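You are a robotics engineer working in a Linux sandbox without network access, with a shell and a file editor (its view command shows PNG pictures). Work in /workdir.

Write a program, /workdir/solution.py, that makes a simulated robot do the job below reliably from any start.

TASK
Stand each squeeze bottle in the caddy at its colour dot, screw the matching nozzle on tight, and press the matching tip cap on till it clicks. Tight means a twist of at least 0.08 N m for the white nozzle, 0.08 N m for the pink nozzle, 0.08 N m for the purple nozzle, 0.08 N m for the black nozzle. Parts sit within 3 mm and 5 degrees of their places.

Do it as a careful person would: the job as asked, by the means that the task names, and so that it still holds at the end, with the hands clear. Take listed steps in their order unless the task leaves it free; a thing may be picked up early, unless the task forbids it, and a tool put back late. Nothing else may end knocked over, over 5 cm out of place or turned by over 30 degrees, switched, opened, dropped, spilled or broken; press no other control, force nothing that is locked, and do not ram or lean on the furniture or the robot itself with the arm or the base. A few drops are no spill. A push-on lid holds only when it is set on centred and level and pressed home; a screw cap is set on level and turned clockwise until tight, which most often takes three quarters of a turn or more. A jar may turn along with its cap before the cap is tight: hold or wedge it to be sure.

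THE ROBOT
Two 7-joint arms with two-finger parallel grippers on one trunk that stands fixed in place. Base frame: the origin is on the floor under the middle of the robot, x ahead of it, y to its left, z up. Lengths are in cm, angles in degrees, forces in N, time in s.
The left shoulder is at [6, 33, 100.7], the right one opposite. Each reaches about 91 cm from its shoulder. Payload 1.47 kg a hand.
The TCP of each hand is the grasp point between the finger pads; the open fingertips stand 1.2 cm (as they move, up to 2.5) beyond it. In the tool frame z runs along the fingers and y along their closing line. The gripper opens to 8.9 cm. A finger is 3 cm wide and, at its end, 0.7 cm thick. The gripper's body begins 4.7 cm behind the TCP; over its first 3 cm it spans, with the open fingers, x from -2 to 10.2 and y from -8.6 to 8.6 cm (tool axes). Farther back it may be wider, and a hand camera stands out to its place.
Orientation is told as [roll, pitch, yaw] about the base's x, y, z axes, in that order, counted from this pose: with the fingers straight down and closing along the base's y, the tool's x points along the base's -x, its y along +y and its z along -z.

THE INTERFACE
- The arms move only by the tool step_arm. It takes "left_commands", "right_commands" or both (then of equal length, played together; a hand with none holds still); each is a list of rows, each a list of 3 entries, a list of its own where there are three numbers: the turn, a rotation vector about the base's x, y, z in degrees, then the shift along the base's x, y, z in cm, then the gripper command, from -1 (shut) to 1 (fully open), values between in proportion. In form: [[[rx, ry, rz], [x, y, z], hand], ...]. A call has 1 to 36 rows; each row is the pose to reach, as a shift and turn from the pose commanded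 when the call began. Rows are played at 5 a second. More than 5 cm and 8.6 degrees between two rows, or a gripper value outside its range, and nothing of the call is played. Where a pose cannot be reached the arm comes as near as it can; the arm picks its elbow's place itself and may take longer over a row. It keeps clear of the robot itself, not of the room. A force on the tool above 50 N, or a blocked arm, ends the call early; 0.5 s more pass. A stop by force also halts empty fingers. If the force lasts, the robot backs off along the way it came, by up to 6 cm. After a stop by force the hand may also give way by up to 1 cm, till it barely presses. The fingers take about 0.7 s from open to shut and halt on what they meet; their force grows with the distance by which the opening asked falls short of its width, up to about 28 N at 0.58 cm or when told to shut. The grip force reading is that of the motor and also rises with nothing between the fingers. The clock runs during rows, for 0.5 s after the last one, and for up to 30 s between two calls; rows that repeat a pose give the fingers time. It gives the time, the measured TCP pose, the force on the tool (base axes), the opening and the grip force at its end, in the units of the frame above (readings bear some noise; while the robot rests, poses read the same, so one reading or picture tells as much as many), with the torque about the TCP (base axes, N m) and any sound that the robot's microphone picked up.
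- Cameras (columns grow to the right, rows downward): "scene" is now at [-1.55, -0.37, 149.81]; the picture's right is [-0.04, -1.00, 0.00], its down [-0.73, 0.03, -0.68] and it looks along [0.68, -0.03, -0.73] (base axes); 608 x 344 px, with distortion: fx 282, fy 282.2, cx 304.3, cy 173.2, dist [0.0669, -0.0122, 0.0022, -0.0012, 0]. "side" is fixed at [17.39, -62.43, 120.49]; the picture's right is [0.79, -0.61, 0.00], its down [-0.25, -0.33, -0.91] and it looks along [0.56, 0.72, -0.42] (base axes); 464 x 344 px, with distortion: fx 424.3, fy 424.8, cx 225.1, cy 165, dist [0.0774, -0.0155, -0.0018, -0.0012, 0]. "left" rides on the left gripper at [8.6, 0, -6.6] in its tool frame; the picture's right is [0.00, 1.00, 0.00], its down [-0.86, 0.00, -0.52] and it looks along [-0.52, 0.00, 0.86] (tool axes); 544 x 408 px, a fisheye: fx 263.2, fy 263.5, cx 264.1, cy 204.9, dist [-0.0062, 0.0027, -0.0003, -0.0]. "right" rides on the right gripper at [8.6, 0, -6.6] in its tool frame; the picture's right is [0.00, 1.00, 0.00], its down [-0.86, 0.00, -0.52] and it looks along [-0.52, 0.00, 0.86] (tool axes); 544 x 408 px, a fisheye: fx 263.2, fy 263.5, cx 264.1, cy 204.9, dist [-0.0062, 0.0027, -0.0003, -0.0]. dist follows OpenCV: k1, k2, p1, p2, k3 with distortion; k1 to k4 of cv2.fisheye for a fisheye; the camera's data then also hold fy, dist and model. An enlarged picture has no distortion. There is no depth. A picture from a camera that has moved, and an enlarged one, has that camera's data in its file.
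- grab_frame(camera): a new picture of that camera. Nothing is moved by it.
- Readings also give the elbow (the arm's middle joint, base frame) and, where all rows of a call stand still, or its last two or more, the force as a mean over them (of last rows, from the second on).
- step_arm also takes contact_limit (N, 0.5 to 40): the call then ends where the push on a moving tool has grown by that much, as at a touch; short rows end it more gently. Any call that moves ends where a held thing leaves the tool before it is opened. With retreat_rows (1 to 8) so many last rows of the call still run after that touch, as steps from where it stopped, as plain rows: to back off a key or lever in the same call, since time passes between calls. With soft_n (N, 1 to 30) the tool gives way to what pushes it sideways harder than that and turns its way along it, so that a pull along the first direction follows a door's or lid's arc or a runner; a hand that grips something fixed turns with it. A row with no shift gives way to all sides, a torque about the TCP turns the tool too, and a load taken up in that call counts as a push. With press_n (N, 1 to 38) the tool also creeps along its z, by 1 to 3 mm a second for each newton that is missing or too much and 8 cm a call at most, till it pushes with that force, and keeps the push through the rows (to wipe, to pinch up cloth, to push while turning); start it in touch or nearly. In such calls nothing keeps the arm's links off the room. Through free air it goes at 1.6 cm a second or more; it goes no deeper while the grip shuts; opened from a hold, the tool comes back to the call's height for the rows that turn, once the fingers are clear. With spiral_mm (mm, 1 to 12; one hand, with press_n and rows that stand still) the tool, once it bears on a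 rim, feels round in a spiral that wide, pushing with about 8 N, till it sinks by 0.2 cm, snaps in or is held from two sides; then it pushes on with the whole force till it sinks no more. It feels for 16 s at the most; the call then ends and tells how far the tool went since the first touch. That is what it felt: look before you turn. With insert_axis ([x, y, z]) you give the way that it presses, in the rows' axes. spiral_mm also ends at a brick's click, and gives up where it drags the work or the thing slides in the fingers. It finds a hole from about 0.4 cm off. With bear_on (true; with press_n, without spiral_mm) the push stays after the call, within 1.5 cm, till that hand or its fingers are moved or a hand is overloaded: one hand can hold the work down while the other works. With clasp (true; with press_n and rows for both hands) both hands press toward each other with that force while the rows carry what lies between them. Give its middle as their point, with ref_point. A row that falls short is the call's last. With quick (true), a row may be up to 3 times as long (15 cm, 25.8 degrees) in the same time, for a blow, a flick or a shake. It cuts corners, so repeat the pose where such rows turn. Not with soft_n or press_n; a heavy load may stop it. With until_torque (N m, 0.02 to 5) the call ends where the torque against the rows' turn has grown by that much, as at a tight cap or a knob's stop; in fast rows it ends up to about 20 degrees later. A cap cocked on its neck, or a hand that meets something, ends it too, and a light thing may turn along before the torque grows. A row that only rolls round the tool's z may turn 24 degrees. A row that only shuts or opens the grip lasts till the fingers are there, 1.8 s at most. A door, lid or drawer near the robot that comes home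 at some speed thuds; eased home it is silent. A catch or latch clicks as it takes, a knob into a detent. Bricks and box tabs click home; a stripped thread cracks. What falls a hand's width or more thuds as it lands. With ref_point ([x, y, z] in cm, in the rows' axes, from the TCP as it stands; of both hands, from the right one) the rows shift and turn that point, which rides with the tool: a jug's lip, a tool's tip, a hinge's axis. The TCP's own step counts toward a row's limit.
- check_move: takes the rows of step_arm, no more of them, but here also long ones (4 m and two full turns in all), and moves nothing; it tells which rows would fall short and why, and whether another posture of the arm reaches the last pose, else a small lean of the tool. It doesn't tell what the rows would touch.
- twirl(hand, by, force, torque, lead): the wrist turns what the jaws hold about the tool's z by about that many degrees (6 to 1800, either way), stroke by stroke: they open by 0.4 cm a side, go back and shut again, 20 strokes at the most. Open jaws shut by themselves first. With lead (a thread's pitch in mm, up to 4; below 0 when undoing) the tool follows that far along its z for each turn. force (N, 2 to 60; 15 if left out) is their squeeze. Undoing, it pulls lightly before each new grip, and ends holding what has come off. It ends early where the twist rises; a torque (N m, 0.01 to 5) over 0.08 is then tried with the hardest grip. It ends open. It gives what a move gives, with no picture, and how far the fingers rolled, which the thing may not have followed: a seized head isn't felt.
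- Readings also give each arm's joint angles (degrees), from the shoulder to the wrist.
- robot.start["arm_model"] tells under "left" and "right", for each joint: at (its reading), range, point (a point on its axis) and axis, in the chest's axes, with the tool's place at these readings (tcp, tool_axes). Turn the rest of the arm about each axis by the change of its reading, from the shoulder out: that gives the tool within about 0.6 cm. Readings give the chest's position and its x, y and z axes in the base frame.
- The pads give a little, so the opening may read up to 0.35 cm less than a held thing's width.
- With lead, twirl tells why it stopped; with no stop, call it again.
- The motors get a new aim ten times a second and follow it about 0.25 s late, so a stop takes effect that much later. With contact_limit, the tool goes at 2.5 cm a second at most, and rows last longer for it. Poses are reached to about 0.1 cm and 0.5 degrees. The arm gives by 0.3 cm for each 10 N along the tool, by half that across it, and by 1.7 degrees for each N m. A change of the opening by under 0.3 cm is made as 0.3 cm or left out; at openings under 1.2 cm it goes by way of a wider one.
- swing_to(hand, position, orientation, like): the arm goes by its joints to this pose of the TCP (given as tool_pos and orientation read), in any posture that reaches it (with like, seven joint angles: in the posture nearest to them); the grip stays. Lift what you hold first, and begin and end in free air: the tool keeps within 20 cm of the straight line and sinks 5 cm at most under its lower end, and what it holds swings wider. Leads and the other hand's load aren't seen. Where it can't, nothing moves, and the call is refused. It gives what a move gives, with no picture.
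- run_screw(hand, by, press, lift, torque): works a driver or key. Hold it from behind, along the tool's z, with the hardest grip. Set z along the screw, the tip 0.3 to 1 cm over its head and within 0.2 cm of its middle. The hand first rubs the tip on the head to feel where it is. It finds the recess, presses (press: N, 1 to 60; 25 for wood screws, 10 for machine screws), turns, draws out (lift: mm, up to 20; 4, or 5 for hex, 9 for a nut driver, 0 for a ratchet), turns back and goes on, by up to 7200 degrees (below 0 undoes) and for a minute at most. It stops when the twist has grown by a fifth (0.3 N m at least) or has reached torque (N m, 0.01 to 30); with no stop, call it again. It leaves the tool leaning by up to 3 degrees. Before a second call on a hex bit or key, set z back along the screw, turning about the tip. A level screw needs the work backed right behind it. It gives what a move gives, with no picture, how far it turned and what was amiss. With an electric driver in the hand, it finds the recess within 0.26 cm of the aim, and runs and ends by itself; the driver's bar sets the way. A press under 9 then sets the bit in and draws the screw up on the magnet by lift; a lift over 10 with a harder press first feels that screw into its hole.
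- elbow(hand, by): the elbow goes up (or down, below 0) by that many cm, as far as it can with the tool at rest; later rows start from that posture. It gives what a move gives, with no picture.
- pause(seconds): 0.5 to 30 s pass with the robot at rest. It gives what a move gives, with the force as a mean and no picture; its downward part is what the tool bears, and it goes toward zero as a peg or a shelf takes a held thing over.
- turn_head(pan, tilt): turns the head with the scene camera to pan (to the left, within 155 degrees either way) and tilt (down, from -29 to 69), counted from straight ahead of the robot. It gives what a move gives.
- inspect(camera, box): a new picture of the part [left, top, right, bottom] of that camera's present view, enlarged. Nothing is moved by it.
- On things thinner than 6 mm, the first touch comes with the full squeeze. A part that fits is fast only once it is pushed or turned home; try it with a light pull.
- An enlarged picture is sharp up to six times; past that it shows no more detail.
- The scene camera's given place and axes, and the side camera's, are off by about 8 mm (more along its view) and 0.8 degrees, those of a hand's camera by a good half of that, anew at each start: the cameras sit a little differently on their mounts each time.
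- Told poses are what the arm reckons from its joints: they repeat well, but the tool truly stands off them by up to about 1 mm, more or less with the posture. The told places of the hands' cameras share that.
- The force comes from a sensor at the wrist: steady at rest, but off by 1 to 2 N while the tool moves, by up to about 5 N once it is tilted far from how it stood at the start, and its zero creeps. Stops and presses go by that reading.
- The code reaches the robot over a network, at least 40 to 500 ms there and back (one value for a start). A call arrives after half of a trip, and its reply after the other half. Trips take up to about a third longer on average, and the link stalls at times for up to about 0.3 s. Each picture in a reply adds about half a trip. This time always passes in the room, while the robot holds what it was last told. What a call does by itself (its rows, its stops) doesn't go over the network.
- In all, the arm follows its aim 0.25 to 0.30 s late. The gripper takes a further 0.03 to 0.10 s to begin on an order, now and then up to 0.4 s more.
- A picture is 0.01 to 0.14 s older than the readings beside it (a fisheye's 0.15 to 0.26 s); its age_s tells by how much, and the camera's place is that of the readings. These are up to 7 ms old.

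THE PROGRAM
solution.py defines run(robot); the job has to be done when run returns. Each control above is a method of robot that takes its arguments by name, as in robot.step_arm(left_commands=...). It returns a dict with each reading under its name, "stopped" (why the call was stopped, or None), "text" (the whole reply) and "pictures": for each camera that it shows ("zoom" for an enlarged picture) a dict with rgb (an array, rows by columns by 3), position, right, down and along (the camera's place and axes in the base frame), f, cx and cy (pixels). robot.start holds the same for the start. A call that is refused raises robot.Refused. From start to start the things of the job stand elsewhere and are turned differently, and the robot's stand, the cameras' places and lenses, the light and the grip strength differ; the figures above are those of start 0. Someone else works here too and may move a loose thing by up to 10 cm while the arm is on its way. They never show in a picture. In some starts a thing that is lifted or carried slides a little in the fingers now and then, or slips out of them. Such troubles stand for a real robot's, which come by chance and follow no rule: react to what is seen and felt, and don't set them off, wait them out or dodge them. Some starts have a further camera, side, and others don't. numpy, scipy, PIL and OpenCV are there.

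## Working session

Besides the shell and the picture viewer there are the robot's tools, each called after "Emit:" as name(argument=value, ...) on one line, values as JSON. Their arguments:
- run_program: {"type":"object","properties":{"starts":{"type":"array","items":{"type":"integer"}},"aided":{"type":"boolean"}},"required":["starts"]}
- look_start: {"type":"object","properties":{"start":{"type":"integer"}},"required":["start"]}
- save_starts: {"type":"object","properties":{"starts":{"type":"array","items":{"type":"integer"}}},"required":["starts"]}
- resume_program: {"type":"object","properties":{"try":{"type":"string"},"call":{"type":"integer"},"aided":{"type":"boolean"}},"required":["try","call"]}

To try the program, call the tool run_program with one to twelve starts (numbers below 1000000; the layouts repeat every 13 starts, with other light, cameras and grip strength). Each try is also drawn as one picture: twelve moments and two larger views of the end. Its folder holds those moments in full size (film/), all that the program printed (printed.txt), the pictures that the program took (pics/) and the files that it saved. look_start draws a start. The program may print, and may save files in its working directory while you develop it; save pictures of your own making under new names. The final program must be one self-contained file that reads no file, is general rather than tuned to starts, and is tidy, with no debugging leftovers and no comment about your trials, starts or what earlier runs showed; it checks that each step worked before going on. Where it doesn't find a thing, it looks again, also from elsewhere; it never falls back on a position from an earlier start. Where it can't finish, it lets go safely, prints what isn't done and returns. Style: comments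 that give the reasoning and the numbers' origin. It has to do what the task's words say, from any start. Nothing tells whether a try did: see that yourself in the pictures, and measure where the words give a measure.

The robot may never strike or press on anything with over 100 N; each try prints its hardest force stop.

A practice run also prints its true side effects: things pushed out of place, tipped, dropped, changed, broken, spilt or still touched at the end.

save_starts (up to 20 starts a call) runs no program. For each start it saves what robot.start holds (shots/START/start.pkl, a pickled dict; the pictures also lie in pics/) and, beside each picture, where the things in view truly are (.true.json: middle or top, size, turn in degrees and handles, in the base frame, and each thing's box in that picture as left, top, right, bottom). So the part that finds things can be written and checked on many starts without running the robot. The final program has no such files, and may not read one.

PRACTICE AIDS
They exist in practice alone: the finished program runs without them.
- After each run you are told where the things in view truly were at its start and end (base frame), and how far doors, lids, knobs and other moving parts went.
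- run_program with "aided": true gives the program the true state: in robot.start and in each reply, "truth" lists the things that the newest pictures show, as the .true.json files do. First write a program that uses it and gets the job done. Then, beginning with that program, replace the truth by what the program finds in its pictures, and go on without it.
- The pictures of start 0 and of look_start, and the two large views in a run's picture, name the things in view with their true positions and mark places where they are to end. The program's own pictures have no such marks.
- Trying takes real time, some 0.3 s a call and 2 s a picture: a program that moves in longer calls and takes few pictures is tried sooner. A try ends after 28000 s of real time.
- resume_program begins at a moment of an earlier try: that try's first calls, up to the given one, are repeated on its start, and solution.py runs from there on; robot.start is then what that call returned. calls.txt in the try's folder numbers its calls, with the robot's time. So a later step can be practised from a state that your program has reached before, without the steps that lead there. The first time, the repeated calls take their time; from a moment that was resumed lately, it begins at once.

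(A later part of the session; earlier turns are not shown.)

```bash
cd /workdir; cat src/d_things.py src/e_scene.py
```

```text
# ---------------------------------------------------------------- the things (sizes measured in close-ups)

TABLE = 74.0            # height of the table top, found by touch
COLOURS = ("white", "pink", "purple", "black")
FLAT = np.eye(3)[:2]


def rounded(half, height, r):
    corner = r * np.array([heading(a) * math.cos(e) + UP * math.sin(e) for a in (0, 30, 60, 90) for e in (0, .5, 1, 1.57)])
    corner += [half - r, half - r, height / 2 - r]
    return Piece(np.vstack([corner * s for s in itertools.product((-1, 1), repeat=3)]) + UP * height / 2)


class Kind:
    """A kind of part. Its frame has the origin in the middle of its base and z along its axis. `tilts` are the
    ways it can rest: upright (0), on its side (90), on its skirt's edge and its tip (120), or upside down (180)."""

    def __init__(self, name, level, radius, length, tilts, shape):
        self.name, self.level, self.radius, self.length, self.tilts, self.shape = name, level, radius, length, tilts, shape
        self.middle = UP * length / 2
        self.points = np.vstack([piece.points for piece in shape])

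    def resting(self, xy, az, tilt, ground=TABLE):
        """Its pose on a surface at the height `ground`, with its middle over xy."""
        R = rot(UP * az) @ rot([0, tilt, 0])
        return pose(R, np.r_[xy[:2], ground - ((self.points - self.middle) @ R[2]).min()] - R @ self.middle)

    def ground(self, T):
        return apply(T, self.points)[:, 2].min()


BOTTLE = Kind("bottle", 0, 1.85, 7.6, (0, 90),
              [rounded(1.85, 6.0, 0.39), lathe((1.25, 5.5), (1.25, 6.1)), lathe((0.81, 5.5), (0.81, 7.6)), lathe((0.69, 7.6))])
NOZZLE = Kind("nozzle", 1, 1.28, 3.5, (0, 90, 120),
              [lathe((1.29, 0), (1.29, 1.43), (1.19, 1.61)), lathe((0.56, 1), (0.56, 2.4)),
               lathe((0.3, 2), (0.3, 3.1), (0.18, 3.5))])
CAP = Kind("tip cap", 2, 0.65, 1.65, (0, 90, 180),
           [lathe((0.625, 0.05), (0.625, 1.47), (0.5, 1.65)), lathe((0.69, 0), (0.57, 0.6)),
            lathe((0.5, 1.65)), lathe((0.42, 0))])
KINDS = BOTTLE, NOZZLE, CAP
# How high each part's base ends over the base of the one under it (for a nozzle: when set on, before it is turned).
SEAT = {BOTTLE: 0.0, NOZZLE: 7.2, CAP: 2.38}

# The caddy's frame lies on the table under its middle, with y across it, from the dots toward the pockets.
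CADDY_HALF, CADDY_TOP = np.array([12.5, 3.75]), 3.08
POCKETS = [np.array([x, 0.755, 0.8]) for x in (-9, -3, 3, 9)]         # middles of the pockets' floors
DOTS = [np.array([x, -2.5, CADDY_TOP]) for x in (-9, -3, 3, 9)]
CADDY_MARKS = [cuboid(p[0] + np.array([-1.95, 1.95]), p[1] + np.array([-1.95, 1.95]), [CADDY_TOP]) for p in POCKETS]
CADDY_MARKS += [lathe((0.845, CADDY_TOP), at=d[:2]) for d in DOTS]
CADDY_BODY = [cuboid(*np.outer(CADDY_HALF, (-1, 1)), (0, CADDY_TOP))]


def finger_shape(width):
    """Both fingers in the tool frame: each a blade with a pad inside and a rib outside."""
    def plate(half, ys, end, r):
        rim = [(half - r + r * math.cos(a), end - r + r * math.sin(a)) for a in np.linspace(0, 1.57, 5)] + [(half, tip - 4.5)]
        return Piece([(side * x, y, z) for x, z in rim for y in ys for side in (-1, 1)])

    tip, shape = tip_reach(width), []
    for s in (-1, 1):
        y = s * (width / 2 + np.array([0, 0.21, 0.3, 0.71, 1.41]))
        shape += [plate(1.465, y[[0, 2]], tip - 0.137, 0.28), plate(1.57, y[[1, 3]], tip, 0.36),
                  cuboid((-0.75, 0.75), y[[2, 4]], (tip - 4.5, tip - 1.12))]
    return shape


def knuckles(width):
    """What hides the view behind the fingers: their links and the palm."""
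    tip, half = tip_reach(width), width / 2
    links = [cuboid((-2, 2), (s * (half - 0.05), s * 9), (-9, tip - 3.05)) for s in (-1, 1)]
    return links + [cuboid((-2.2, 2.2), (-6, 6), (-12, -4.4))]


def lies(T):
    return abs(T[2, 2]) < 0.7


# ---------------------------------------------------------------- telling things by colour and outline

def tints(rgb, wood):
    """Masks of the colours, judged against the table's wood so that the light's cast and strength drop out.
    In log ratios to green, wood stays within 0.04 of zero; white reads (red -0.11, blue 0.18), black the same but
    three times darker, pink (0.85, 0.7), purple (0.2, 0.8) and the caddy (0.15, -0.17). A top that mirrors the lamp
    reads half as deep in colour, and a black one nearly as light as shaded white, so the masks overlap."""
    r, light, b = np.moveaxis(np.log((rgb + 8) / (wood + 8)), -1, 0)
    red, blue = r - light, b - light
    grey = (blue - red > 0.16) & (blue < 0.42) & (np.abs(red + 0.09) < 0.16) & (blue > 0.06)
    return {"white": grey & (light > -0.6),
            "black": (grey & (light < -0.3)) | ((light < -1.15) & (np.hypot(red, blue) < 0.4)),
            "pink": (red > 0.22) & (blue > 0.3) & (red > 0.62 * blue),
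            "purple": (blue > 0.38) & (red > -0.1) & (red < 0.62 * blue),
            "caddy": (red - blue > 0.17) & (blue < -0.05) & (red > 0.04) & (red < 0.4),
            "wood": (np.hypot(red, blue) < 0.11) & (light > -0.9)}


def silhouette(view, T, shape):
    mask = np.zeros(view.rgb.shape[:2], np.uint8)
    for piece in shape:
        uv = view.project(apply(T, piece.points))
        cv2.fillConvexPoly(mask, cv2.convexHull(np.rint(uv * 8).astype(np.int32)), 1, shift=3)
    return mask


def grown(mask, pixels):
    return cv2.dilate(mask, np.ones((2 * int(pixels) + 1,) * 2, np.uint8)) > 0


def surround(view, inside, kind, spot):
    """Weights for a silhouette: 1 inside it, and -1 in a band round it."""
    return 2.0 * inside - grown(inside, max(2, 0.3 * kind.radius * view.scale(spot)))


def match(view, mask, T, kind):
    """How well a part at T explains a colour's mask: the share of it that is covered, less what spills round it."""
    inside = silhouette(view, T, kind.shape)
    return np.sum(surround(view, inside, kind, T[:3, 3]) * mask) / max(1, np.count_nonzero(inside))


def recognise(view, masks, kind, colour, spot, hints, screens):
    """The resting pose in which this part best explains the picture, with a score up to 1. `spot` is about where it
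    is, half its length over the surface that it rests on; `hints` are further poses to try."""
    seen = cv2.GaussianBlur(masks[colour].astype(np.float32), (0, 0), 0.12 * view.scale(spot))
    reach, ground = int(0.45 * kind.length * view.scale(spot)), spot[2] - kind.length / 2

    def slide(az, tilt):
        """Move this guess's silhouette over the mask to where it fits best."""
        T = kind.resting(spot, az, tilt, ground)
        middle, weights = apply(T, kind.middle), surround(view, silhouette(view, T, kind.shape), kind, spot).astype(np.float32)
        x, y, w, h = cv2.boundingRect(np.uint8(weights != 0))
        if not w * h:
            return -math.inf, az, spot
        window = np.pad(seen, reach)[y:y + h + 2 * reach, x:x + w + 2 * reach]
        _, cover, _, at = cv2.minMaxLoc(cv2.matchTemplate(window, weights[y:y + h, x:x + w], cv2.TM_CCORR))
        return cover - 0.3 * np.count_nonzero(weights > 0), az, view.locate(view.project(middle) + at - reach, middle[2])

    starts, results = list(hints), [(0.0, None)]
    for tilt in kind.tilts:
        turns = range(0, 360, 20) if tilt % 180 else range(0, 90, 18) if kind is BOTTLE else [0]
        guesses = sorted((slide(az, tilt) for az in turns), key=lambda guess: -guess[0])[:3]
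        if kind is CAP and tilt == 90:          # its two ends look nearly alike
            guesses = [(cover, az + flip, xy) for cover, az, xy in guesses[:2] for flip in (0, 180)]
        if kind is BOTTLE and not tilt:         # seen against the rack, a white one is told by its edges alone
            guesses += [(0, az, spot) for az in turns]
        starts += [kind.resting(xy, az, tilt, ground) for _, az, xy in guesses]
    for T in starts:
        T, edges = fit(T, [(view, kind.shape, screens)], FLAT * 0.5 * kind.radius,
                       [UP * 18] if kind is BOTTLE or lies(T) else [], kind.middle)
        matches = {name: match(view, masks[name], T, kind) for name in COLOURS}
        if view.shows(view.project(apply(T, kind.points))).mean() > 0.5 and max(matches, key=matches.get) == colour:
            results.append((0.6 * edges + 0.4 * matches[colour], T))
    return max(results, key=lambda result: result[0])


# ---------------------------------------------------------------- the table as last seen

CELL = 0.1              # cm to a cell of the map, a picture from above whose rows go along x and columns along y
MAP = np.array([40.0, -45.0])
MAP_CELLS = (580, 1000)
MAP_X, MAP_Y = np.indices(MAP_CELLS) * CELL + MAP[:, None, None]


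def mosaic(views):
    """Join pictures from one place into a map, and tell where they cover it. Each has its own exposure, so it is
    matched to the others where they overlap."""
    rgb, shown = np.zeros((*MAP_CELLS, 3)), np.zeros(MAP_CELLS, bool)
    for view in views:
        uv = view.project(np.dstack([MAP_X, MAP_Y, np.full(MAP_CELLS, TABLE)]))
        tile, inside = sample(view.rgb, uv), view.shows(uv, 1)
        gain = np.median((rgb + 1)[shown & inside] / (tile + 1)[shown & inside], axis=0) if (shown & inside).any() else 1
        rgb, shown = np.where(shown[..., None], rgb, tile * gain), shown | inside
    eye = views[0].eye
    cy, cx = (eye[:2] - MAP) / CELL
    camera = pose([[0, 1, 0], [1, 0, 0], [0, 0, -1]], eye)
    return View({"rgb": rgb, "f": (eye[2] - TABLE) / CELL, "cx": cx, "cy": cy}, camera), shown


def block(T, half_x, half_y, top, rounding=0.0):
    """An upright obstacle: x, y, turn, half sizes, the radius of its corners, and the height of its top."""
    return [T[0, 3], T[1, 3], azimuth(T[:3, 0] + T[:3, 2]), half_x, half_y, rounding, top]


def region(x0, x1, y0, y1, top):
    return [(x0 + x1) / 2, (y0 + y1) / 2, 0, (x1 - x0) / 2, (y1 - y0) / 2, 0, top]


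def part_blocks(kind, T, spare=0.0):
    top, middle = apply(T, kind.points)[:, 2].max(), shifted(T, T[:3, :3] @ kind.middle)
    if lies(T):
        return [block(middle, kind.length / 2 + spare, kind.radius + spare, top, spare)]
    # Each step's half width, the radius of its corners, and how far under the top it ends.
    steps = {BOTTLE: [(1.85, 0.39, 1.5), (0.9, 0.9, 0)], NOZZLE: [(1.3, 1.3, 1.9), (0.56, 0.56, 0)], CAP: [(0.69, 0.69, 0)]}
    return [block(T, half + spare, half + spare, top - lower, corner + spare) for half, corner, lower in steps[kind]]


def clearance(centres, radii, blocks):
    """The smallest gap between each set of balls (the last but one axis of `centres`) and the blocks."""
    x, y, turn, half_x, half_y, rounding, top = np.asarray(blocks, np.float32).T
    centres = np.asarray(centres, np.float32)[..., None, :]
    dx, dy, dz = centres[..., 0] - x, centres[..., 1] - y, centres[..., 2] - top
    cos, sin = np.cos(np.radians(turn)), np.sin(np.radians(turn))
    a, b = np.abs(dx * cos + dy * sin) - half_x + rounding, np.abs(dy * cos - dx * sin) - half_y + rounding
    flat = np.hypot(a.clip(0), b.clip(0)) + np.maximum(a, b).clip(max=0) - rounding
    gap = np.hypot(flat.clip(0), dz.clip(0)) + np.maximum(flat, dz).clip(max=0)
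    return (gap.min(-1) - radii).min(-1)


def covered(view, things):
    """Where these (pose, shape) pairs are in the picture, with a little to spare."""
    return grown(sum((silhouette(view, *thing) for thing in things), np.zeros(view.rgb.shape[:2], np.uint8)), 2)


def beyond(T):
    """A map of how far each place lies along the y axis of T."""
    return (MAP_X - T[0, 3]) * T[0, 1] + (MAP_Y - T[1, 3]) * T[1, 1]


def blobs(mask):
    """Each patch of a map as a rectangle: its pose on the table, half sizes and area."""
    for contour in cv2.findContours(mask.astype(np.uint8), cv2.RETR_EXTERNAL, cv2.CHAIN_APPROX_SIMPLE)[0]:
        xy, size, turn = cv2.minAreaRect((contour[:, 0, ::-1] * CELL + MAP).astype(np.float32))
        yield pose(rot(UP * turn), [*xy, TABLE]), np.array(size) / 2 + CELL / 2, cv2.contourArea(contour) * CELL ** 2


class Scene:
    def __init__(self):
        self.front = self.left = self.caddy = None      # the table's edges (x, y) and the caddy's pose
        self.leaflet = None                             # a pose on the line where it stands, with y pointing into it
        self.pocket = {}                                # colour: the number of the pocket behind its dot
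        self.built = {colour: [] for colour in COLOURS}     # colour: the (kind, pose) of what is in place
        self.loose = {}                                 # (kind, colour): the pose of a part recognised on the table
        self.missed = collections.Counter()             # (kind, colour): how often it was looked for in vain
        self.other = np.zeros(MAP_CELLS, bool)          # a map of all else that is on the table ...
        self.litter = []                                # ... and blocks for it
        self.view = self.blind = None                   # the latest map, and where it shows nothing of the table
        self.masks = self.foreign = None                # where it shows each colour, and anything but wood

    def blocks(self, without=None, taking=None):
        """All obstacles but the parts of colour `without` that stand in the caddy, or the loose part `taking`."""
        robot = [region(-25, 22, -45, 45, 75), region(-10, 8, -9, 9, 165)]          # its trunk and its head's post
        if self.leaflet is None:
            return robot + [region(44, 130, -150, 150, TABLE + 9), region(44, 130, 24, 150, 91.5),
                            region(60, 130, 30, 150, 106), region(80, 130, -150, 150, 125)]
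        # The counter stands 2 cm from the table, 17 cm higher, with handles in front and taller things further back.
        # The leaflet leans backward.
        front, left = self.front, self.left
        fixed = [region(front, 130, -150, left, TABLE), region(front - 2, 130, left + 1.8, 150, 91.5),
                 region(front - 5, 130, left + 7, 150, 88), region(front + 14, 130, left + 9, 150, 106),
                 block(self.caddy, *CADDY_HALF, TABLE + 3.2)]
        fixed += [block(shifted(self.leaflet, self.leaflet[:3, 1] * (20 + back)), 28, 20, top)
                  for back, top in ((-0.8, 84), (0.8, 125))]
        parts = [(key[0], T, 0.2) for key, T in self.loose.items() if key != taking]        # these were seen from afar
        parts += [part for colour, stack in self.built.items() if colour != without for part in stack]
        return robot + fixed + self.litter + [b for part in parts for b in part_blocks(*part)]

    def standing(self):
        """What is in the caddy, as things that may hide others."""
        return [(T, kind.shape) for parts in self.built.values() for kind, T in parts]

    def screens(self):
        return [(self.caddy, CADDY_BODY), *self.standing()]

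    def seat(self, colour):
        return self.caddy @ pose(np.eye(3), POCKETS[self.pocket[colour]])

    def goal(self, kind, colour):
        """The part's pose in its place."""
        under = self.built[colour][-1][1] if kind.level else self.seat(colour)
        return pose(self.caddy[:3, :3], under[:3, 3] + UP * SEAT[kind])

    def off_caddy(self, point):
        """How far a point lies outside the caddy, seen from above."""
        return (np.abs(apply(np.linalg.inv(self.caddy), point)[:2]) - CADDY_HALF).max()

    def painted(self, view):
        """Where a picture shows the dots and the parts in the caddy, whose colours tell nothing of loose parts."""
        return covered(view, [(self.caddy, CADDY_MARKS), *self.standing()])

    def find_caddy(self, view, masks):
        patch = cv2.morphologyEx(masks["caddy"].astype(np.uint8), cv2.MORPH_CLOSE, np.ones((11, 11)))
        starts = [] if self.caddy is None else [self.caddy]
        for T, half, _ in blobs(patch):
            if 11 < half.max() < 16.5 and 3 < half.min() < 6.5:
                T[:2, 3] = view.locate(view.project(T[:3, 3]), TABLE + CADDY_TOP)[:2]
                T = T if half[0] > half[1] else T @ pose(rot(UP * 90), np.zeros(3))
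                starts.append(T if T[0, 1] > 0 else T @ pose(rot(UP * 180), np.zeros(3)))
        for T in starts:
            T, score = fit(T, [(view, CADDY_MARKS, self.standing())], FLAT * 1.3, [UP * 4])
            if score > 0.5:
                break
        else:
            raise Trouble("the caddy is not in sight")
        if not self.pocket:
            discs = [silhouette(view, T, [lathe((0.6, d[2]), at=d[:2])]) > 0 for d in DOTS]
            share = np.array([[masks[colour][disc].mean() for disc in discs] for colour in COLOURS])
            order = max(itertools.permutations(range(4)), key=lambda o: share[range(4), o].sum())
            if np.sort(share[range(4), order])[1] < 0.4:
                raise Trouble("the caddy's dots cannot be told apart")
            self.pocket = dict(zip(COLOURS, order))
        # Two looks from afar differ by up to 0.8 cm; beyond that it has been moved, with all that is in it.
        if self.caddy is not None and np.any(np.greater(apart(T, self.caddy), (1, 3))):
            carry = T @ np.linalg.inv(self.caddy)
            self.built = {colour: [(kind, carry @ at) for kind, at in parts] for colour, parts in self.built.items()}
        return T

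    def find_leaflet(self, masks):
        """Its foot is where the white begins behind the caddy. If that is not seen, take it to be right behind."""
        white = masks["white"] & (beyond(self.caddy) > CADDY_HALF[1]) & (np.abs(MAP_Y - self.caddy[1, 3]) < 13)
        columns = np.flatnonzero(white.any(0))
        if len(columns) * CELL < 15:
            return shifted(self.caddy, self.caddy[:3, 1] * 5)
        y, x = MAP_Y[0, columns], MAP_X[white.argmax(0)[columns], 0]
        slope = stats.theilslopes(x, y)[0]
        return pose(rot(UP * azimuth([-slope, -1])), [np.percentile(x - slope * (y - y.mean()), 20), y.mean(), TABLE])

    def update(self, view, wood, blind):
        """Read a new map of the table."""
        masks = {name: mask & ~blind for name, mask in tints(view.smooth, wood).items()}
        if self.caddy is None:
            top = cv2.morphologyEx(masks["wood"].astype(np.uint8), cv2.MORPH_OPEN, np.ones((11, 11)))
            rows, columns = np.flatnonzero(top.sum(1) * CELL > 15), np.flatnonzero(top.sum(0) * CELL > 10)
            if not len(rows) or not len(columns):
                raise Trouble("the table is not in sight")
            self.front, self.left = MAP + CELL * np.array([rows[0], columns[-1]])
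        self.caddy = self.find_caddy(view, masks)
        if self.leaflet is None:
            self.leaflet = self.find_leaflet(masks)
        taken = self.painted(view) | blind
        self.view, self.blind, self.masks = view, blind, {colour: masks[colour] & ~taken for colour in COLOURS}
        self.foreign = ~masks["wood"] & ~taken & ~covered(view, [(self.caddy, CADDY_BODY)])
        self.foreign |= np.any(list(self.masks.values()), axis=0)
        # A part matches its old pose by 0.45 to 0.9; moved by a third of its width, it no longer does.
        self.loose = {(kind, colour): T for (kind, colour), T in self.loose.items()
                      if match(view, self.masks[colour], T, kind) > 0.4}
        self.map_litter()

    def unexplained(self, mask):
        """The mask without the parts that have been recognised."""
        return mask & ~covered(self.view, [(T, kind.shape) for (kind, _), T in self.loose.items()])

    def map_litter(self):
        """Blocks for what has not been recognised; out of view, things are taken to be as they were."""
        other = np.where(self.blind, self.other, self.unexplained(self.foreign)) & self.table_map(0.5)
        self.other = cv2.morphologyEx(other.astype(np.uint8), cv2.MORPH_OPEN, np.ones((5, 5))) > 0
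        # Heights go by size: tip caps, nozzles, and the cups, rack and tray, or a bottle while one is missing.
        # Stains are too small, or pass for caps.
        tall = 4.7 if all(self.built[colour] or (BOTTLE, colour) in self.loose for colour in COLOURS) else BOTTLE.length
        self.litter = [block(T, *(half + 0.25), TABLE + (1.7 if area < 3.2 else 3.6 if area < 11 else tall),
                             min(half.min() * 0.6, 1)) for T, half, area in blobs(self.other) if area > 0.7]

    def table_map(self, border):
        """Where the table is, in front of the leaflet."""
        return (MAP_X > self.front + border) & (MAP_Y < self.left - border) & (beyond(self.leaflet) < -1)

    def spots(self, kind, colour, lost):
        """Where to look for a part, as (spot, whether in a large patch of this colour): first the patches that stand out
        most at the part's size. One that is `lost` may have fallen at its own pocket or dot, where it hardly stands out
        from what has the same colour."""
        patch = self.unexplained(self.masks[colour]) & self.table_map(0)
        size = kind.radius * 0.85 / CELL
        peaks = np.subtract(*(cv2.GaussianBlur(patch.astype(np.float32), (0, 0), s) for s in (size, 2 * size)))
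        labels, _ = ndimage.label(patch)
        large = patch & (np.bincount(labels.ravel())[labels] * CELL ** 2 > 50)
        large = grown(large.astype(np.uint8), 1 / CELL)
        peaks *= np.where(large, 0.5, 1)            # the rack and the gloves are white too
        for _ in range(7):
            _, height, _, at = cv2.minMaxLoc(peaks)
            if height < 0.06:
                break
            for ground in (0, CADDY_TOP):
                spot = self.view.locate(np.array(at), TABLE + ground + kind.length / 2)
                if self.off_caddy(spot) < 0.3 if ground else self.off_caddy(spot) > -0.3:
                    yield spot, large[at[::-1]]
            cv2.circle(peaks, at, int(2.2 * kind.radius / CELL), 0, -1)
        if lost:
            offsets = [(0, 4)] if kind is BOTTLE else [(aside * 2 * kind.radius, 0.3) for aside in (0, -1, 1)]
            for offset in offsets:
                yield apply(self.caddy, DOTS[self.pocket[colour]] + [*offset, kind.length / 2]), False

    def in_pocket(self, spot):
        """The poses of a bottle that has fallen into the pocket at this spot: upright, or, as it came from the front,
        leaning out over the back rim with its foot wedged."""
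        seats = [self.seat(colour) for colour in COLOURS if math.dist(self.seat(colour)[:2, 3], spot[:2]) < 4]
        return seats + [BOTTLE.resting(apply(seat, [0, 1.45, 0]), azimuth(seat[:3, 1]), 68, TABLE + 2) for seat in seats]

    def search(self, kind, colour, examine):
        """Note the best pose that `examine` finds for a part, if it is good enough. Parts on the open table score 0.65 to
        0.95, the rack's large patch up to 0.6 and other things 0.4. One that leans on something or is partly hidden scores
        in between, so less is asked for once it has been missed."""
        missed = self.missed[kind, colour]
        found = (max(0.43, 0.61 - 0.09 * missed), None)
        for spot, large in self.spots(kind, colour, missed > 0):
            score, T = examine(spot, self.in_pocket(spot) if kind is BOTTLE else [])
            doubt = 0.15 if large and kind is CAP else 0        # seen at a slant, a peg's tip passes for a cap with up to 0.75
            if score > 0.61 * large and score - doubt > found[0]:
                found = score - doubt, T
            if found[0] > 0.72:
                break
        if found[1] is None:
            self.missed[kind, colour] += 1
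        else:
            self.loose[kind, colour] = found[1]
            self.map_litter()
```

```bash
cd /workdir; cat src/g_hand.py
```

```text
# ---------------------------------------------------------------- an arm with its hand and camera

# The hand camera as it is meant to be mounted: its right, down and along axes and its place, in the tool frame.
MOUNT = pose(np.array([[0, 1, 0], [-0.8557, 0, -0.5174], [-0.5174, 0, 0.8557]]).T, [8.6, 0, -6.6])
# Openings, and the boxes of the camera's picture that show the fingers at them.
FINGER_BOXES = {FULL_OPEN: [(80, 235, 200, 355), (335, 235, 455, 355)], 5.0: [(165, 215, 365, 355)], 1.5: [(204, 215, 324, 335)]}
# Two overlapping boxes of the picture that show the whole table from over its front, at 10 pixels to the centimetre.
SURVEY_BOXES = [(74, 10, 289, 242), (239, 10, 454, 242)]


class Arm:
    def __init__(self, robot, hand):
        self.robot, self.hand = robot, hand
        self.kin = Kinematics(robot.start, hand)
        self.lens = robot.start["pictures"][hand]
        self.mount = None           # the camera's true pose in the tool frame
        self.opening = FULL_OPEN    # as ordered
        self.held = None            # the kind of part in the jaws, and its pose in the tool frame
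        self.read(robot.start)

    def read(self, reply, aim=None):
        def get(name):
            return np.array(reply[f"{self.hand}_{name}"])

        self.T = pose(Rotation.from_euler("xyz", get("orientation"), degrees=True).as_matrix() @ DOWN, get("tool_pos"))
        self.q, self.width, self.torque = get("joint angles"), float(get("grip_width")), get("wrist_torque")
        self.force = get("mean force" if f"{self.hand}_mean force" in reply else "contact_force")
        self.stopped, self.text = reply["stopped"], reply["text"]
        # Rows count from the pose last ordered. A stop resets that; else the arm ends within a millimetre of it, by
        # chance on either side, so only a little of the difference is taken up.
        self.aim = self.T if aim is None or self.stopped else between(aim, self.T, 0.25)
        if self.held is not None and self.width < 1.5 * self.held[0].radius:
            kind, self.held = self.held[0], None
            raise Slip(f"the {kind.name} is no longer between the fingers")

    def play(self, poses, **options):
        rows = [[rotvec(T[:3, :3] @ self.aim[:3, :3].T).tolist(), (T[:3, 3] - self.aim[:3, 3]).tolist(),
                 self.opening / FULL_OPEN * 2 - 1] for T in poses]
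        try:
            self.read(self.robot.step_arm(**{f"{self.hand}_commands": rows}, **options), poses[-1])
        except self.robot.Refused as refusal:
            raise Trouble(f"the {self.hand} arm refuses a move: {refusal}") from None
        if self.stopped is not None and (not options or "blocked" in self.stopped):
            raise Trouble(f"the {self.hand} arm was stopped: {self.stopped}")

    def jaws(self, opening):
        self.opening = opening
        self.play([self.aim])

    def line(self, T, step=1.5, **options):
        """A straight move. It ends with two rows at rest, since a picture is up to 0.26 s older than its readings."""
        shift, turn = apart(self.aim, T)
        n = min(34, max(1, math.ceil(max(shift / step, turn / 6))))
        self.play([between(self.aim, T, min(1, i / n)) for i in range(1, n + 3)], **options)

    def reach(self, T):
        for _ in range(3):
            self.line(T)
            shift, turn = apart(self.T, T)
            if shift < 0.2 and turn < 1:
                return
        if shift > 0.4 or turn > 2.5:
            raise Trouble(f"the {self.hand} hand stays {shift:.1f} cm and {turn:.0f} degrees short of its aim")

    def touches(self, T, step):
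        """Go toward T, but stop at a touch; 3.5 N is just over what the force reading is off by in motion."""
        self.line(T, step, contact_limit=3.5)
        return self.stopped is not None

    def lands(self, T):
        """Go down to T, and tell whether the way was clear. A touch in the last 0.3 cm is only the surface underneath."""
        return not self.touches(T, 0.4) or self.T[2, 3] - T[2, 3] < 0.3

    def swing(self, q, splits=2):
        T = self.kin.tool_pose(q)
        with warnings.catch_warnings():
            warnings.simplefilter("ignore")         # a level tool has many equal sets of angles; any will do
            angles = Rotation.from_matrix(T[:3, :3] @ DOWN).as_euler("xyz", degrees=True)
        try:
            self.read(self.robot.swing_to(hand=self.hand, position=T[:3, 3].tolist(), orientation=angles.tolist(),
                                          like=q.tolist()), T)
        except self.robot.Refused:
            if not splits:
                raise Trouble(f"the {self.hand} arm refuses a swing") from None
            self.swing((self.q + q) / 2, splits - 1)
            self.swing(q, splits - 1)
        if self.stopped is not None:
            raise Trouble(f"the {self.hand} arm was stopped on its way")

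    def screens(self):
        return [(self.T, finger_shape(self.width) + knuckles(self.width))]

    def zoom(self, box, camera):
        return View(self.robot.inspect(camera=self.hand, box=[int(b) for b in box])["pictures"]["zoom"], camera)

    def look(self, point, radius):
        """An enlarged picture of what lies within `radius` of the point. A box under 92 pixels shows no more detail."""
        camera, lens = self.T @ self.mount, self.lens
        x, y, z = apply(np.linalg.inv(camera), point)
        middle = [lens["cx"], lens["cy"]] + lens["f"] * math.atan2(math.hypot(x, y), z) * unit(np.array([x, y]))
        half = np.clip(lens["f"] * math.atan2(radius, math.hypot(x, y, z)), 46, 190)
        middle = middle.clip(half, np.array(lens["rgb"].shape[1::-1]) - half)
        return self.zoom([*(middle - half), *(middle + half)], camera)

    def calibrate(self):
        """The camera sits up to 1 cm off its told place; find it from how it sees the fingers at three openings."""
        views = []
        for opening, boxes in FINGER_BOXES.items():
            self.jaws(opening)
            self.line(self.aim)
            views += [(self.zoom(box, MOUNT), self.width) for box in boxes]
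        best = (0.55, None)         # the true place scores over 0.7; a finger's other edges can mislead to about 0.4
        for guess in np.vstack([np.zeros(3), np.eye(3), -np.eye(3)]):
            T = pose(np.eye(3), 0.7 * guess)
            for shift, turn in ((0.9, 0), (0.4, 1.2), (0.1, 0.5)):
                sights = [(view, finger_shape(w), [(T, [cuboid((-2, 2), (-8, 8), (-9, tip_reach(w) - 3.05))])])
                          for view, w in views]
                T, score = fit(T, sights, np.eye(3) * shift, np.eye(3) * turn if turn else ())
            best = max(best, (score, T), key=lambda result: result[0])
            if best[0] > 0.7:
                break
        if best[1] is None:
            raise Trouble(f"the {self.hand} camera does not show the fingers clearly")
        self.mount = np.linalg.inv(best[1]) @ MOUNT

    def grip(self, kind, T):
        """Shut the jaws on the part at T. The pads bring it to the middle, and square to themselves."""
        grip, opening = pinched(kind, self.T, T), self.opening
        self.jaws(0)
        if abs(self.width - 2 * kind.radius) > 0.25:
            width = self.width
            self.jaws(opening)
            raise Trouble(f"the jaws shut to {width:.2f} cm, which is not a {kind.name}'s width")
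        self.held = kind, grip

    def release(self):
        if self.held is not None:
            width, self.held = 2 * self.held[0].radius, None
            self.jaws(width + 0.8)

    def review_grip(self):
        """See how the part sits between the pads, where it may have slid or swung. Returns how far it has moved."""
        kind, grip = self.held
        T, (x, y, z) = self.T @ grip, self.T[:3, :3].T
        view = self.look(apply(T, kind.middle), 0.6 * kind.length + 1)
        T, edges = fit(T, [(view, kind.shape, self.screens())], [x * 0.6, z * 0.6], [y * 12], UP * GRIP_AT[kind][0])
        if edges < 0.4:             # a true pose scores 0.5 or more, the empty gap between the pads about 0.3
            raise Trouble(f"the {kind.name} has slid too far in the fingers to be set in its place")
        self.held = kind, np.linalg.inv(self.T) @ T
        return apart(grip, self.held[1])

    def twist(self, point):
        """The torque on the tool about the upright through that point."""
        return self.torque[2] + np.cross(self.T[:3, 3] - point, self.force)[2] / 100
```

```bash
cd /workdir; sed -n 1,260p src/h_job.py
```

```text
# ---------------------------------------------------------------- the job

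TRIES = 8               # attempts allowed for each part in each of the two rounds
ASIDE = (0, -14, 8)     # after a trouble, the next look is taken from the next of these places (cm to the left)
PITCH = 0.3             # of the nozzles' thread
RUN_DOWN = 0.75         # how far a nozzle sinks from being set on to being tight: two and a half turns
TIGHT = 0.18            # N m: the 0.08 asked for, plus the most that the reading shows on a nozzle that still runs freely
# How far over its seat a part first meets the rim of the pocket, the neck or the tip; and how far over it it may stop.
ENTRY = {BOTTLE: (2.3, 0.4), NOZZLE: (0.4, 0.25), CAP: (1.15, 0.45)}
# Where to try a part that lands on the rim. A pocket leaves 0.1 cm a side, and the pictures are about as good as that;
# they are worst along the line of sight, which is roughly x.
DITHER = 0.13 * np.array([(0, 0, 0), (-1, 0, 0), (1, 0, 0), (0, 1, 0), (0, -1, 0),
                          (-2, 0, 0), (-1, 1, 0), (-1, -1, 0), (1, 1, 0), (1, -1, 0)])


class Job:
    def __init__(self, robot):
        self.arms = {hand: Arm(robot, hand) for hand in ("left", "right")}
        self.arm = self.arms["right"]               # the one at work; the other is parked
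        self.scene = Scene()
        self.planner = Planner(self.scene, {hand: arm.kin for hand, arm in self.arms.items()})
        self.wood = None                            # the table's colour
        self.parked = set()
        self.turned = dict.fromkeys(COLOURS, 0.0)   # how far each nozzle has been turned
        self.tight = set()
        self.balked = collections.Counter()         # (kind, colour): how often in a row a part could not be taken
        self.troubles = 0
        self.in_doubt = False                       # whether the parts in the caddy have to be checked

    # -------- getting about

    def room(self, blocks):
        arm, = (arm for arm in self.arms.values() if arm is not self.arm)
        centres, radii, _, _ = arm.kin.balls(arm.q)
        hand = hand_balls(arm.width)
        other = np.vstack([centres[0], apply(arm.T, hand[:, :3])]), np.r_[radii, hand[:, 3]]
        return Room(self.arm.kin, blocks, self.arm.width, self.arm.held, other)

    def go(self, poses, stances=None):
        """Bring the tool to the first pose, in a posture from which straight moves lead through the others.
        A swing may end in another posture than the one asked for: then see whether that will do, or plan anew."""
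        arm, room = self.arm, self.room(self.scene.blocks())
        stances = stances or room.stances(poses)
        for _ in range(5):
            hops = room.route(arm.q, poses[0], stances, arm.held is not None) if stances else None
            if hops is None:
                break
            for q in hops:
                arm.swing(q)
                if np.abs(arm.q - q).max() > 15:
                    break
            if q is hops[-1]:
                if np.abs(arm.q - q).max() <= 15 or room.through(arm.q, poses) < math.inf:
                    return arm.reach(poses[0])
                stances = [stance for stance in stances if np.abs(stance[1] - q).max() > 1]
        raise Trouble(f"the {arm.hand} arm finds no clear way")

    def park(self):
        side = 1 if self.arm.hand == "left" else -1
        self.go([pose(tool_axes(20 * side, 15), [33, 48 * side, 110])])
        self.parked.add(self.arm.hand)

    def overlook(self, x, y, lean):
        """Hold the camera 42 cm over the table, within the 17 cm of the middle that both arms reach; returns its y."""
        R, y = tool_axes(0, lean), np.clip(y + ASIDE[self.troubles % len(ASIDE)], -17, 17)
        self.go([pose(R, [x, y, TABLE + 42] - R @ MOUNT[:3, 3])])
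        return y

    def use(self, hand):
        for other in self.arms.keys() - self.parked - {hand}:
            self.arm = self.arms[other]
            self.park()
        self.arm = self.arms[hand]
        self.parked.discard(hand)
        if self.arm.mount is None:
            self.overlook(60, 0, 55)        # with the bright table behind the dark fingers
            self.arm.calibrate()
        return self.arm

    # -------- looking

    def survey(self):
        """Look at the whole table, since anything on it may have been moved."""
        scene, arm = self.scene, self.use(self.arm.hand)
        y = 8 if scene.left is None else scene.left - 26
        self.overlook(59, y, 22)
        arm.jaws(FULL_OPEN)
        view, shown = mosaic([arm.zoom(box, arm.T @ arm.mount) for box in SURVEY_BOXES])
        self.wood = np.median(view.smooth[(np.abs(MAP_X - 63) < 9) & (np.abs(MAP_Y - y) < 12)], axis=0)
        scene.update(view, self.wood, ~shown | covered(view, arm.screens()))
        if self.in_doubt:
            self.audit()
        for kind, colour in itertools.product(KINDS, COLOURS):     # large parts first, as they may hide small ones
            if len(scene.built[colour]) <= kind.level:
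                self.find(kind, colour)

    def find(self, kind, colour):
        """The pose of a loose part, or None; the hand is where the survey was taken."""
        def examine(spot, hints):
            view = self.arm.look(spot, max(5, kind.length))
            # Close-ups are exposed differently, so colours are judged by the wood that they show themselves.
            wood = tints(view.smooth, self.wood)["wood"]
            wood = np.median(view.smooth[wood], axis=0) if wood.mean() > 0.15 else self.wood
            trust = np.where(self.scene.painted(view), 0.5, 1.0)
            masks = {name: mask * trust for name, mask in tints(view.smooth, wood).items()}
            return recognise(view, masks, kind, colour, spot, hints, self.scene.screens())

        if (kind, colour) not in self.scene.loose:
            self.scene.search(kind, colour, examine)
        return self.scene.loose.get((kind, colour))

    def audit(self):
        """Check the top part of each stack; one that is not there but plainly on the table has to be fitted again."""
        arm, scene, level = self.arm, self.scene, self.arm.aim
        arm.line(turned(level, [0, -8, 0], apply(level, MOUNT[:3, 3])))     # the stacks' tops are at the survey's very edge
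        unseen = [(parts[-1][0], colour) for colour, parts in scene.built.items()
                  if parts and fit(parts[-1][1], [self.sight(len(parts) - 1, colour)], np.eye(3) * 0.7)[1] < 0.3]
        arm.line(level)
        for kind, colour in unseen:
            print(f"the {colour} {kind.name} is not clearly seen in its place")
            scene.missed[kind, colour] = 0
            if self.find(kind, colour) is not None:
                scene.built[colour].pop()
                if kind is NOZZLE:
                    self.tight.discard(colour)
        self.in_doubt = False

    def close_look(self, kind, T):
        """The pose of a loose part from the hand just over it, or None. From afar its turn may have been misjudged, and
        the small parts look much alike however they rest."""
        spot = apply(T, kind.middle)
        sights = [(self.arm.look(spot, 0.6 * kind.length + 1.5), kind.shape, self.arm.screens() + self.scene.screens())]
        guesses = [turned(T, UP * a, spot) for a in ((0, 14, -14) if kind is BOTTLE or lies(T) else (0,))]
        if kind is not BOTTLE:
            others = [kind.resting(spot, az, tilt, kind.ground(T))
                      for tilt in kind.tilts for az in range(0, 360, 30 if tilt % 180 else 360)]
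            guesses += [other for other in others if other[:3, 2] @ T[:3, 2] < 0.9]
        fits = [fit(guess, sights, FLAT * 0.8, [UP * 10] if kind is BOTTLE or lies(guess) else [], kind.middle)
                for guess in guesses]
        seen, edges = max(fits, key=lambda result: result[1])
        return seen if edges > 0.35 else None       # a true pose scores over 0.5, the bare table under 0.3

    def sight(self, level, colour, T=None):
        """A close-up, as `fit` takes it, of the caddy (level -1) or of a part in it, or of one that may be at T."""
        arm, scene = self.arm, self.scene
        screens = arm.screens() + ([(arm.T @ arm.held[1], arm.held[0].shape)] if arm.held else [])
        if level < 0:
            return arm.look(scene.seat(colour)[:3, 3] + UP * 2, 8), CADDY_MARKS, screens + scene.standing()
        kind, T = KINDS[level], scene.built[colour][level][1] if T is None else T
        screens += [screen for screen in scene.screens() if screen[0] is not T]
        return arm.look(apply(T, UP * kind.length * 0.7), 0.4 * kind.length + 1.8), kind.shape, screens

    def locate(self, level, colour, sights):
        """Correct the pose of the caddy (level -1) or of a part in it."""
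        scene = self.scene
        kind, T = scene.built[colour][level] if level >= 0 else (None, scene.caddy)
        found, edges = fit(T, sights, np.diag([0.7, 0.7, 0.06]), [UP * (5 if kind else 1)] if level < 1 else [])
        if edges < (0.3 if kind else 0.45):
            raise Trouble(f"the {colour} {kind.name if kind else 'pocket'} is not seen in its place")
        if kind:
            scene.built[colour][level] = kind, found
        else:
            scene.caddy = found

    # -------- moving parts

    def hover(self, kind, colour, hand, poses, opening, stances):
        """Bring the hand over a loose part. Returns its pose as it was seen from afar, and as it is seen from there."""
        self.use(hand).jaws(opening)
        self.go(poses, stances)
        T = self.scene.loose.pop((kind, colour))
        return T, self.close_look(kind, T)

    def pick(self, kind, colour, hand, tool, opening, stances):
        self.balked[kind, colour] += 1
        T, seen = self.hover(kind, colour, hand, descent(tool), opening, stances)
        if seen is None:
            raise Trouble(f"the {colour} {kind.name} is not where it was")
        if apart(seen, T)[1] > 30:
            self.scene.loose[kind, colour] = seen
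            raise Trouble(f"the {colour} {kind.name} points another way than it seemed")
        arm, tool = self.arm, seen @ np.linalg.inv(T) @ tool
        # The neighbours' places are from afar, hence up to half a centimetre off.
        if self.room(self.scene.blocks()).hand_gap(tool) < -0.6:
            raise Trouble(f"there is less room round the {colour} {kind.name} than it seemed")
        arm.reach(shifted(tool, UP * HOVER))
        try:
            if not arm.lands(tool):
                raise Trouble(f"the fingers touched something on their way down to the {colour} {kind.name}")
            arm.grip(kind, seen)
            arm.line(shifted(tool, UP * 3))
        except Trouble:
            self.planner.failed.append(tool)
            arm.jaws(opening)
            arm.line(shifted(tool, UP * HOVER))
            raise
        self.balked[kind, colour] = self.scene.missed[kind, colour] = 0

    def drag(self, kind, colour, hand, poses, opening, stances):
        """Draw a part that cannot be taken where it is into the open, by whatever hold there is. The next look at the
        table tells what came of it."""
        T, seen = self.hover(kind, colour, hand, poses, opening, stances)
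        error = np.zeros(3) if seen is None else (apply(seen, kind.middle) - apply(T, kind.middle)) * [1, 1, 0]
        arm, (over, _, tool, *pull) = self.arm, (shifted(P, error) for P in poses)
        self.planner.failed.append(tool)
        try:
            # The fingers pass what hems the part in by a millimetre; where they land on it, try a little further out.
            for out in np.outer((0, 0.15, 0.3, 0.5), unit((pull[-1] - tool)[:3, 3] * [1, 1, 0])):
                arm.reach(shifted(over, out))
                if arm.lands(shifted(tool, out)):
                    arm.jaws(0)
                    break
            if not 0.4 < arm.width < opening - 0.3:
                raise Trouble(f"the fingers get no hold of the {colour} {kind.name}")
            for P in pull:
                if arm.touches(shifted(P, out), 0.4):
                    break
        finally:
            arm.jaws(opening)
            arm.line(shifted(arm.aim, UP * (over[2, 3] - arm.aim[2, 3])))
        self.balked[kind, colour] = 0

    def put_down(self, kind, poses):
        """Set the held part on the table, at the first of these poses that can be reached."""
        arm = self.arm
        for rest in poses:
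            ways = self.planner.settings(arm.hand, kind, rest, arm.held[1], self.scene.blocks())
            if ways:
                tool, stances = min(ways, key=lambda way: effort(arm.q, way[1]))
                self.go(descent(tool), stances)
                arm.line(shifted(tool, UP * 2.5))           # by touch from here, as the part may hang lower than thought
                arm.touches(shifted(tool, -UP * 0.2), 0.15)
                arm.release()
                return arm.line(shifted(tool, UP * HOVER))
        raise Trouble(f"there is no place to put the {kind.name} down")

    def let_go(self):
        """Empty the hand. A part is put on a free place of the table, or failing that lowered where it is. So is one that
        has slid till the jaws caught it by a thinner place; and after any slip the hand rises clear of what fell."""
        arm = self.arm
        if arm.held is not None:
            kind, grip = arm.held
            spots = self.planner.clearings(kind, self.scene.blocks())
            ways = [(0, 0)], [(az, 90) for az in (0, 45, -45, 90, -90, 180)]
            try:
                self.put_down(kind, [kind.resting(spot, *way) for group in (ways if grip[2, 2] < -0.5 else ways[::-1])
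                                     for spot in spots for way in group])
            except Trouble as trouble:
                print(f"trouble: {trouble}")
        if arm.opening == 0:
            arm.held = None
            if arm.width > 0.3:
                arm.touches(shifted(arm.aim, UP * (TABLE - arm.aim[2, 3])), 0.5)
            arm.jaws(arm.width + 0.8)
            arm.line(shifted(arm.aim, UP * HOVER))

    def place(self, kind, colour):
        """Carry the held part to its place and seat it there."""
        arm = self.arm
```

```bash
cd /workdir; sed -n 260,500p src/h_job.py
```

```text
        def tool_at(goal):
            """The tool's pose with the part in its place as now known, turned as the goal is."""
            now = self.scene.goal(kind, colour)
            turn = wrap(azimuth(now[:3, 0]) - azimuth(goal[:3, 0]), 90) if kind is BOTTLE else 0
            return pose(rot(UP * turn) @ goal[:3, :3], now[:3, 3]) @ np.linalg.inv(arm.held[1])

        for _ in range(4):
            ways = self.planner.placings(arm.hand, kind, colour, arm.held[1])
            if not ways:
                raise Trouble(f"the {colour} {kind.name} cannot reach its place as it is held")
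            goal, stances = min(ways, key=lambda way: effort(arm.q, way[1]))
            self.go(approach(tool_at(goal)), stances)
            if arm.review_grip()[1] > 5:
                continue
            sights = [self.sight(kind.level - 1, colour)]
            self.locate(kind.level - 1, colour, sights)
            back, _, above, tool = approach(tool_at(goal))
            try:
                arm.reach(above)
                arm.review_grip()
                self.locate(kind.level - 1, colour, sights + [self.sight(kind.level - 1, colour)])
                seated = self.seat(kind, tool_at(goal))
                if seated is not None:
                    self.scene.built[colour].append((kind, seated @ arm.held[1]))
                    arm.release()
            except Slip:
                if not self.fell_into_place(kind, colour, tool):
                    raise
            finally:
                arm.line(shifted(arm.aim, UP * max(0, above[2, 3] - arm.aim[2, 3])))
                arm.line(back)
            if arm.held is None:
                return self.locate(kind.level, colour, [self.sight(kind.level, colour)])
        raise Trouble(f"the {colour} {kind.name} does not go into its place")

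    def fell_into_place(self, kind, colour, tool):
        """Look whether a part that slipped on the last stretch sits in its place all the same. A bottle or nozzle is then
        left there (lifting the nozzle would lift the bottle too); a cap is gripped again, as it has yet to be pressed."""
        arm, goal = self.arm, self.scene.goal(kind, colour)
        back, _, above, _ = approach(tool)
        self.let_go()
        arm.line(back)
        arm.jaws(2 * kind.radius + 1.4)
        seen, edges = fit(goal, [self.sight(kind.level, colour, goal)], np.diag([0.2, 0.2, 0.3]))
        if edges < 0.45:            # a part in its place scores over 0.5, an empty place under 0.3
            return False
        if kind is not CAP:
            self.scene.built[colour].append((kind, goal))
            return True
        arm.reach(above)
        if arm.lands(tool):
            arm.grip(kind, seen)
        return arm.held is not None

    def seat(self, kind, aim):
        """Lower the held part till it is felt to sit at the right height; a cap is then pressed home. Returns the tool's
        pose with the part seated, or None."""
        arm, (entry, play) = self.arm, ENTRY[kind]
        for offset in DITHER:
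            tool = shifted(aim, offset)
            arm.reach(shifted(tool, UP * (entry + 0.6)))
            if not arm.touches(shifted(tool, -UP * 0.8), 0.15):
                return None
            if arm.T[2, 3] - tool[2, 3] < play:
                return tool if kind is not CAP or self.press_home() else None
            arm.line(shifted(tool, UP * (entry + 0.6)))
        return None

    def press_home(self):
        """Press on in steps of about 3 N till the cap clicks, which takes some 10 N."""
        arm, touch = self.arm, self.arm.force[2]
        for _ in range(12):
            if "snap" in arm.text or arm.force[2] - touch > 24:
                break
            arm.line(shifted(arm.aim, -UP * 0.3))
        return "snap" in arm.text

    def screw(self, colour):
        """Turn the nozzle clockwise, stroke by stroke, till it is tight. The square pocket keeps the bottle still."""
        built = self.scene.built[colour]
        height = built[0][1][2, 3] + SEAT[NOZZLE] - RUN_DOWN
        foot = np.r_[built[1][1][:2, 3], height + 0.15]
        plan = self.planner.strokes(colour, foot, self.arm.hand)
        if not plan:
            raise Trouble(f"there is no room to turn the {colour} nozzle")
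        hand, lean, az, sweep, stances = plan
        arm = self.use(hand)
        arm.jaws(STROKE_OPENING)
        self.go(stroke(foot, az, lean, sweep), stances)
        self.locate(1, colour, [self.sight(1, colour)])
        foot[:2] = built[1][1][:2, 3]
        over, start, *_ = stroke(foot, az, lean, sweep)
        arm.reach(over)
        try:
            if not arm.lands(start):
                raise Trouble(f"the fingers touched something on their way down to the {colour} nozzle")
            twist = self.run_down(colour, start, foot, sweep)
        finally:
            arm.release()
            arm.line(shifted(arm.aim, UP * HOVER))
            to_go = max(0, RUN_DOWN - PITCH * self.turned[colour] / 360)
            built[1] = NOZZLE, pose(built[1][1][:3, :3], [*foot[:2], height + to_go])
        # A nozzle that jams on its thread would feel tight too, but after fewer turns, and stand higher.
        seen, edges = fit(built[1][1], [self.sight(1, colour)], np.diag([0.2, 0.2, 0.8]))
        if edges < 0.3 or (seen[2, 3] > height + RUN_DOWN / 2 and built[1][1][2, 3] > height + RUN_DOWN / 4):
            raise Trouble(f"the {colour} nozzle is not seen right down on its bottle")
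        built[1] = NOZZLE, pose(seen[:3, :3], [*foot[:2], height])
        print(f"{colour} nozzle: turned by {self.turned[colour]:.0f} degrees, to a twist of {twist:.2f} N m")
        self.tight.add(colour)

    def run_down(self, colour, start, foot, sweep):
        """Strokes from the pose `start` about the upright through `foot`; returns the twist reached."""
        def at(angle):
            return shifted(turned(start, -UP * angle, foot), -UP * PITCH * angle / 360)

        arm, met, before = self.arm, False, 0.0
        room, full = self.room(self.scene.blocks(without=colour)), 360 * RUN_DOWN / PITCH
        for _ in range(round(1.3 * full / sweep) + 12):
            if room.through(arm.q, [at(a) for a in np.linspace(0, sweep, 6)]) == math.inf:
                raise Trouble("the elbow has wandered, so that a stroke would not be clear")
            free, near = arm.twist(foot), self.turned[colour] > full - 200
            arm.grip(NOZZLE, self.scene.built[colour][1][1])
            if met:
                # A stop by torque lets the arm go slack, so the twist is measured at rest; it grows 0.03 N m a degree.
                for angle in np.arange(2, 24, 2):
                    arm.play([at(angle)])
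                    rise = arm.twist(foot) - free
                    if rise > TIGHT + 0.03 or (angle > 12 and rise < 0.08):
                        break
            else:
                # Slowly near the end, since a stop takes effect a quarter of a second late. Before that the limit is
                # wider, because the reading drifts by 0.1 N m as the wrist turns.
                rows = math.ceil(sweep / (3 if near else 6))
                arm.play([at(sweep * (i + 1) / rows) for i in range(rows)], until_torque=0.22 if near else 0.35)
            angle, twist, met = apart(arm.T, start)[1], arm.twist(foot), arm.stopped is not None
            self.turned[colour] += angle
            arm.release()
            twist -= arm.twist(foot)
            # A weak grip slips at little more than TIGHT; the noise does not reach 0.13 twice running.
            if twist > TIGHT or min(twist, before) > 0.13:
                return twist
            met, before = met or (near and twist > 0.11), twist
            arm.play([at(a) for a in np.linspace(angle, 0, 2 + int(angle / 8))[1:]])
        raise Trouble(f"the {colour} nozzle does not come tight in {self.turned[colour]:.0f} degrees")

    # -------- the order of the work

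    def due(self, kind, colour):
        """Whether this part is the next that its bottle lacks."""
        count = len(self.scene.built[colour])
        if kind is NOZZLE:
            return count in (1, 2) and colour not in self.tight
        return count == kind.level and (kind is BOTTLE or colour in self.tight)

    def fetch(self, kind, colour, direct):
        """Bring a loose part to its place by the plan `direct`, or else to where there will be such a plan."""
        T, blocks = self.scene.loose[kind, colour], self.scene.blocks(taking=(kind, colour))
        balked = self.balked[kind, colour] % 4
        if balked < 2 and direct[0] < math.inf:
            self.pick(kind, colour, *direct[1:])
            if kind is NOZZLE:
                self.turned[colour] = 0.0
            self.place(kind, colour)
            print(f"{colour} {kind.name}: in place")
        elif balked < 2 and (plan := self.planner.detour(kind, colour, T, blocks)):
            self.pick(kind, colour, *plan[:4])
            self.put_down(kind, plan[4:])
            print(f"{colour} {kind.name}: moved to where it can be taken")
        else:
            self.balked[kind, colour] += 1
            plan = self.planner.dragging(kind, T, blocks) if balked else None
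            if plan is None:
                del self.scene.loose[kind, colour]          # perhaps misjudged, so look at it afresh
                raise Trouble(f"there is no way to take the {colour} {kind.name}")
            self.drag(kind, colour, *plan)
            print(f"{colour} {kind.name}: drawn into the open")

    def choose(self, kind, colours, tries):
        """The colour to go on with, and the direct plan for its part (None for a nozzle that only has to be turned).
        A part that has fallen at the caddy goes first, before the others hem it in; else the one that is easiest to
        take, which makes room round the rest."""
        scene, ranks = self.scene, {}
        for colour in colours:
            if self.due(kind, colour) and len(scene.built[colour]) > kind.level:
                return colour, None
            if self.due(kind, colour) and (T := scene.loose.get((kind, colour))) is not None:
                plan = self.planner.direct(kind, colour, T, scene.blocks(taking=(kind, colour)), self.arm.hand)
                urgent = scene.off_caddy(apply(T, kind.middle)) < kind.radius + 1 and tries[colour] < TRIES / 2
                ranks[not urgent, plan[0], tries[colour]] = colour, plan
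        if not ranks:
            raise Trouble(f"no {' or '.join(colours)} {kind.name} is in sight")
        return ranks[min(ranks)]

    def fit_all(self, kind):
        tries = collections.Counter()
        while colours := [colour for colour in COLOURS if self.due(kind, colour) and tries[colour] < TRIES]:
            try:
                self.let_go()
                self.survey()
                colour, plan = self.choose(kind, colours, tries)
                colours = [colour]
                if plan:
                    self.fetch(kind, colour, plan)
                if kind is NOZZLE and len(self.scene.built[colour]) > 1:
                    self.screw(colour)
            except Trouble as trouble:
                print(f"trouble: {trouble}")
                self.troubles, self.in_doubt = self.troubles + 1, True
            tries.update(colours)

    def undone(self, colour):
        count = len(self.scene.built[colour])
        steps = {"bottle stood in the caddy": count > 0, "nozzle screwed tight": colour in self.tight,
                 "tip cap pressed on": count > 2}
        return [step for step, done in steps.items() if not done]

    def work(self):
        """All bottles, then all nozzles, then all caps; a second round is for what a last look shows to be missing."""
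        for _ in range(2):
            for kind in KINDS:
                self.fit_all(kind)
            self.let_go()
            self.in_doubt = True
            self.survey()
            if not any(self.undone(colour) for colour in COLOURS):
                return


def run(robot):
    job = Job(robot)
    for step in (job.work, job.let_go, job.park):
        try:
            step()
        except (Trouble, robot.Refused) as trouble:
            print(f"trouble: {trouble}")
    for colour in COLOURS:
        undone = job.undone(colour)
        print(f"{colour}: NOT DONE: {', '.join(undone)}" if undone else f"{colour}: done")
```

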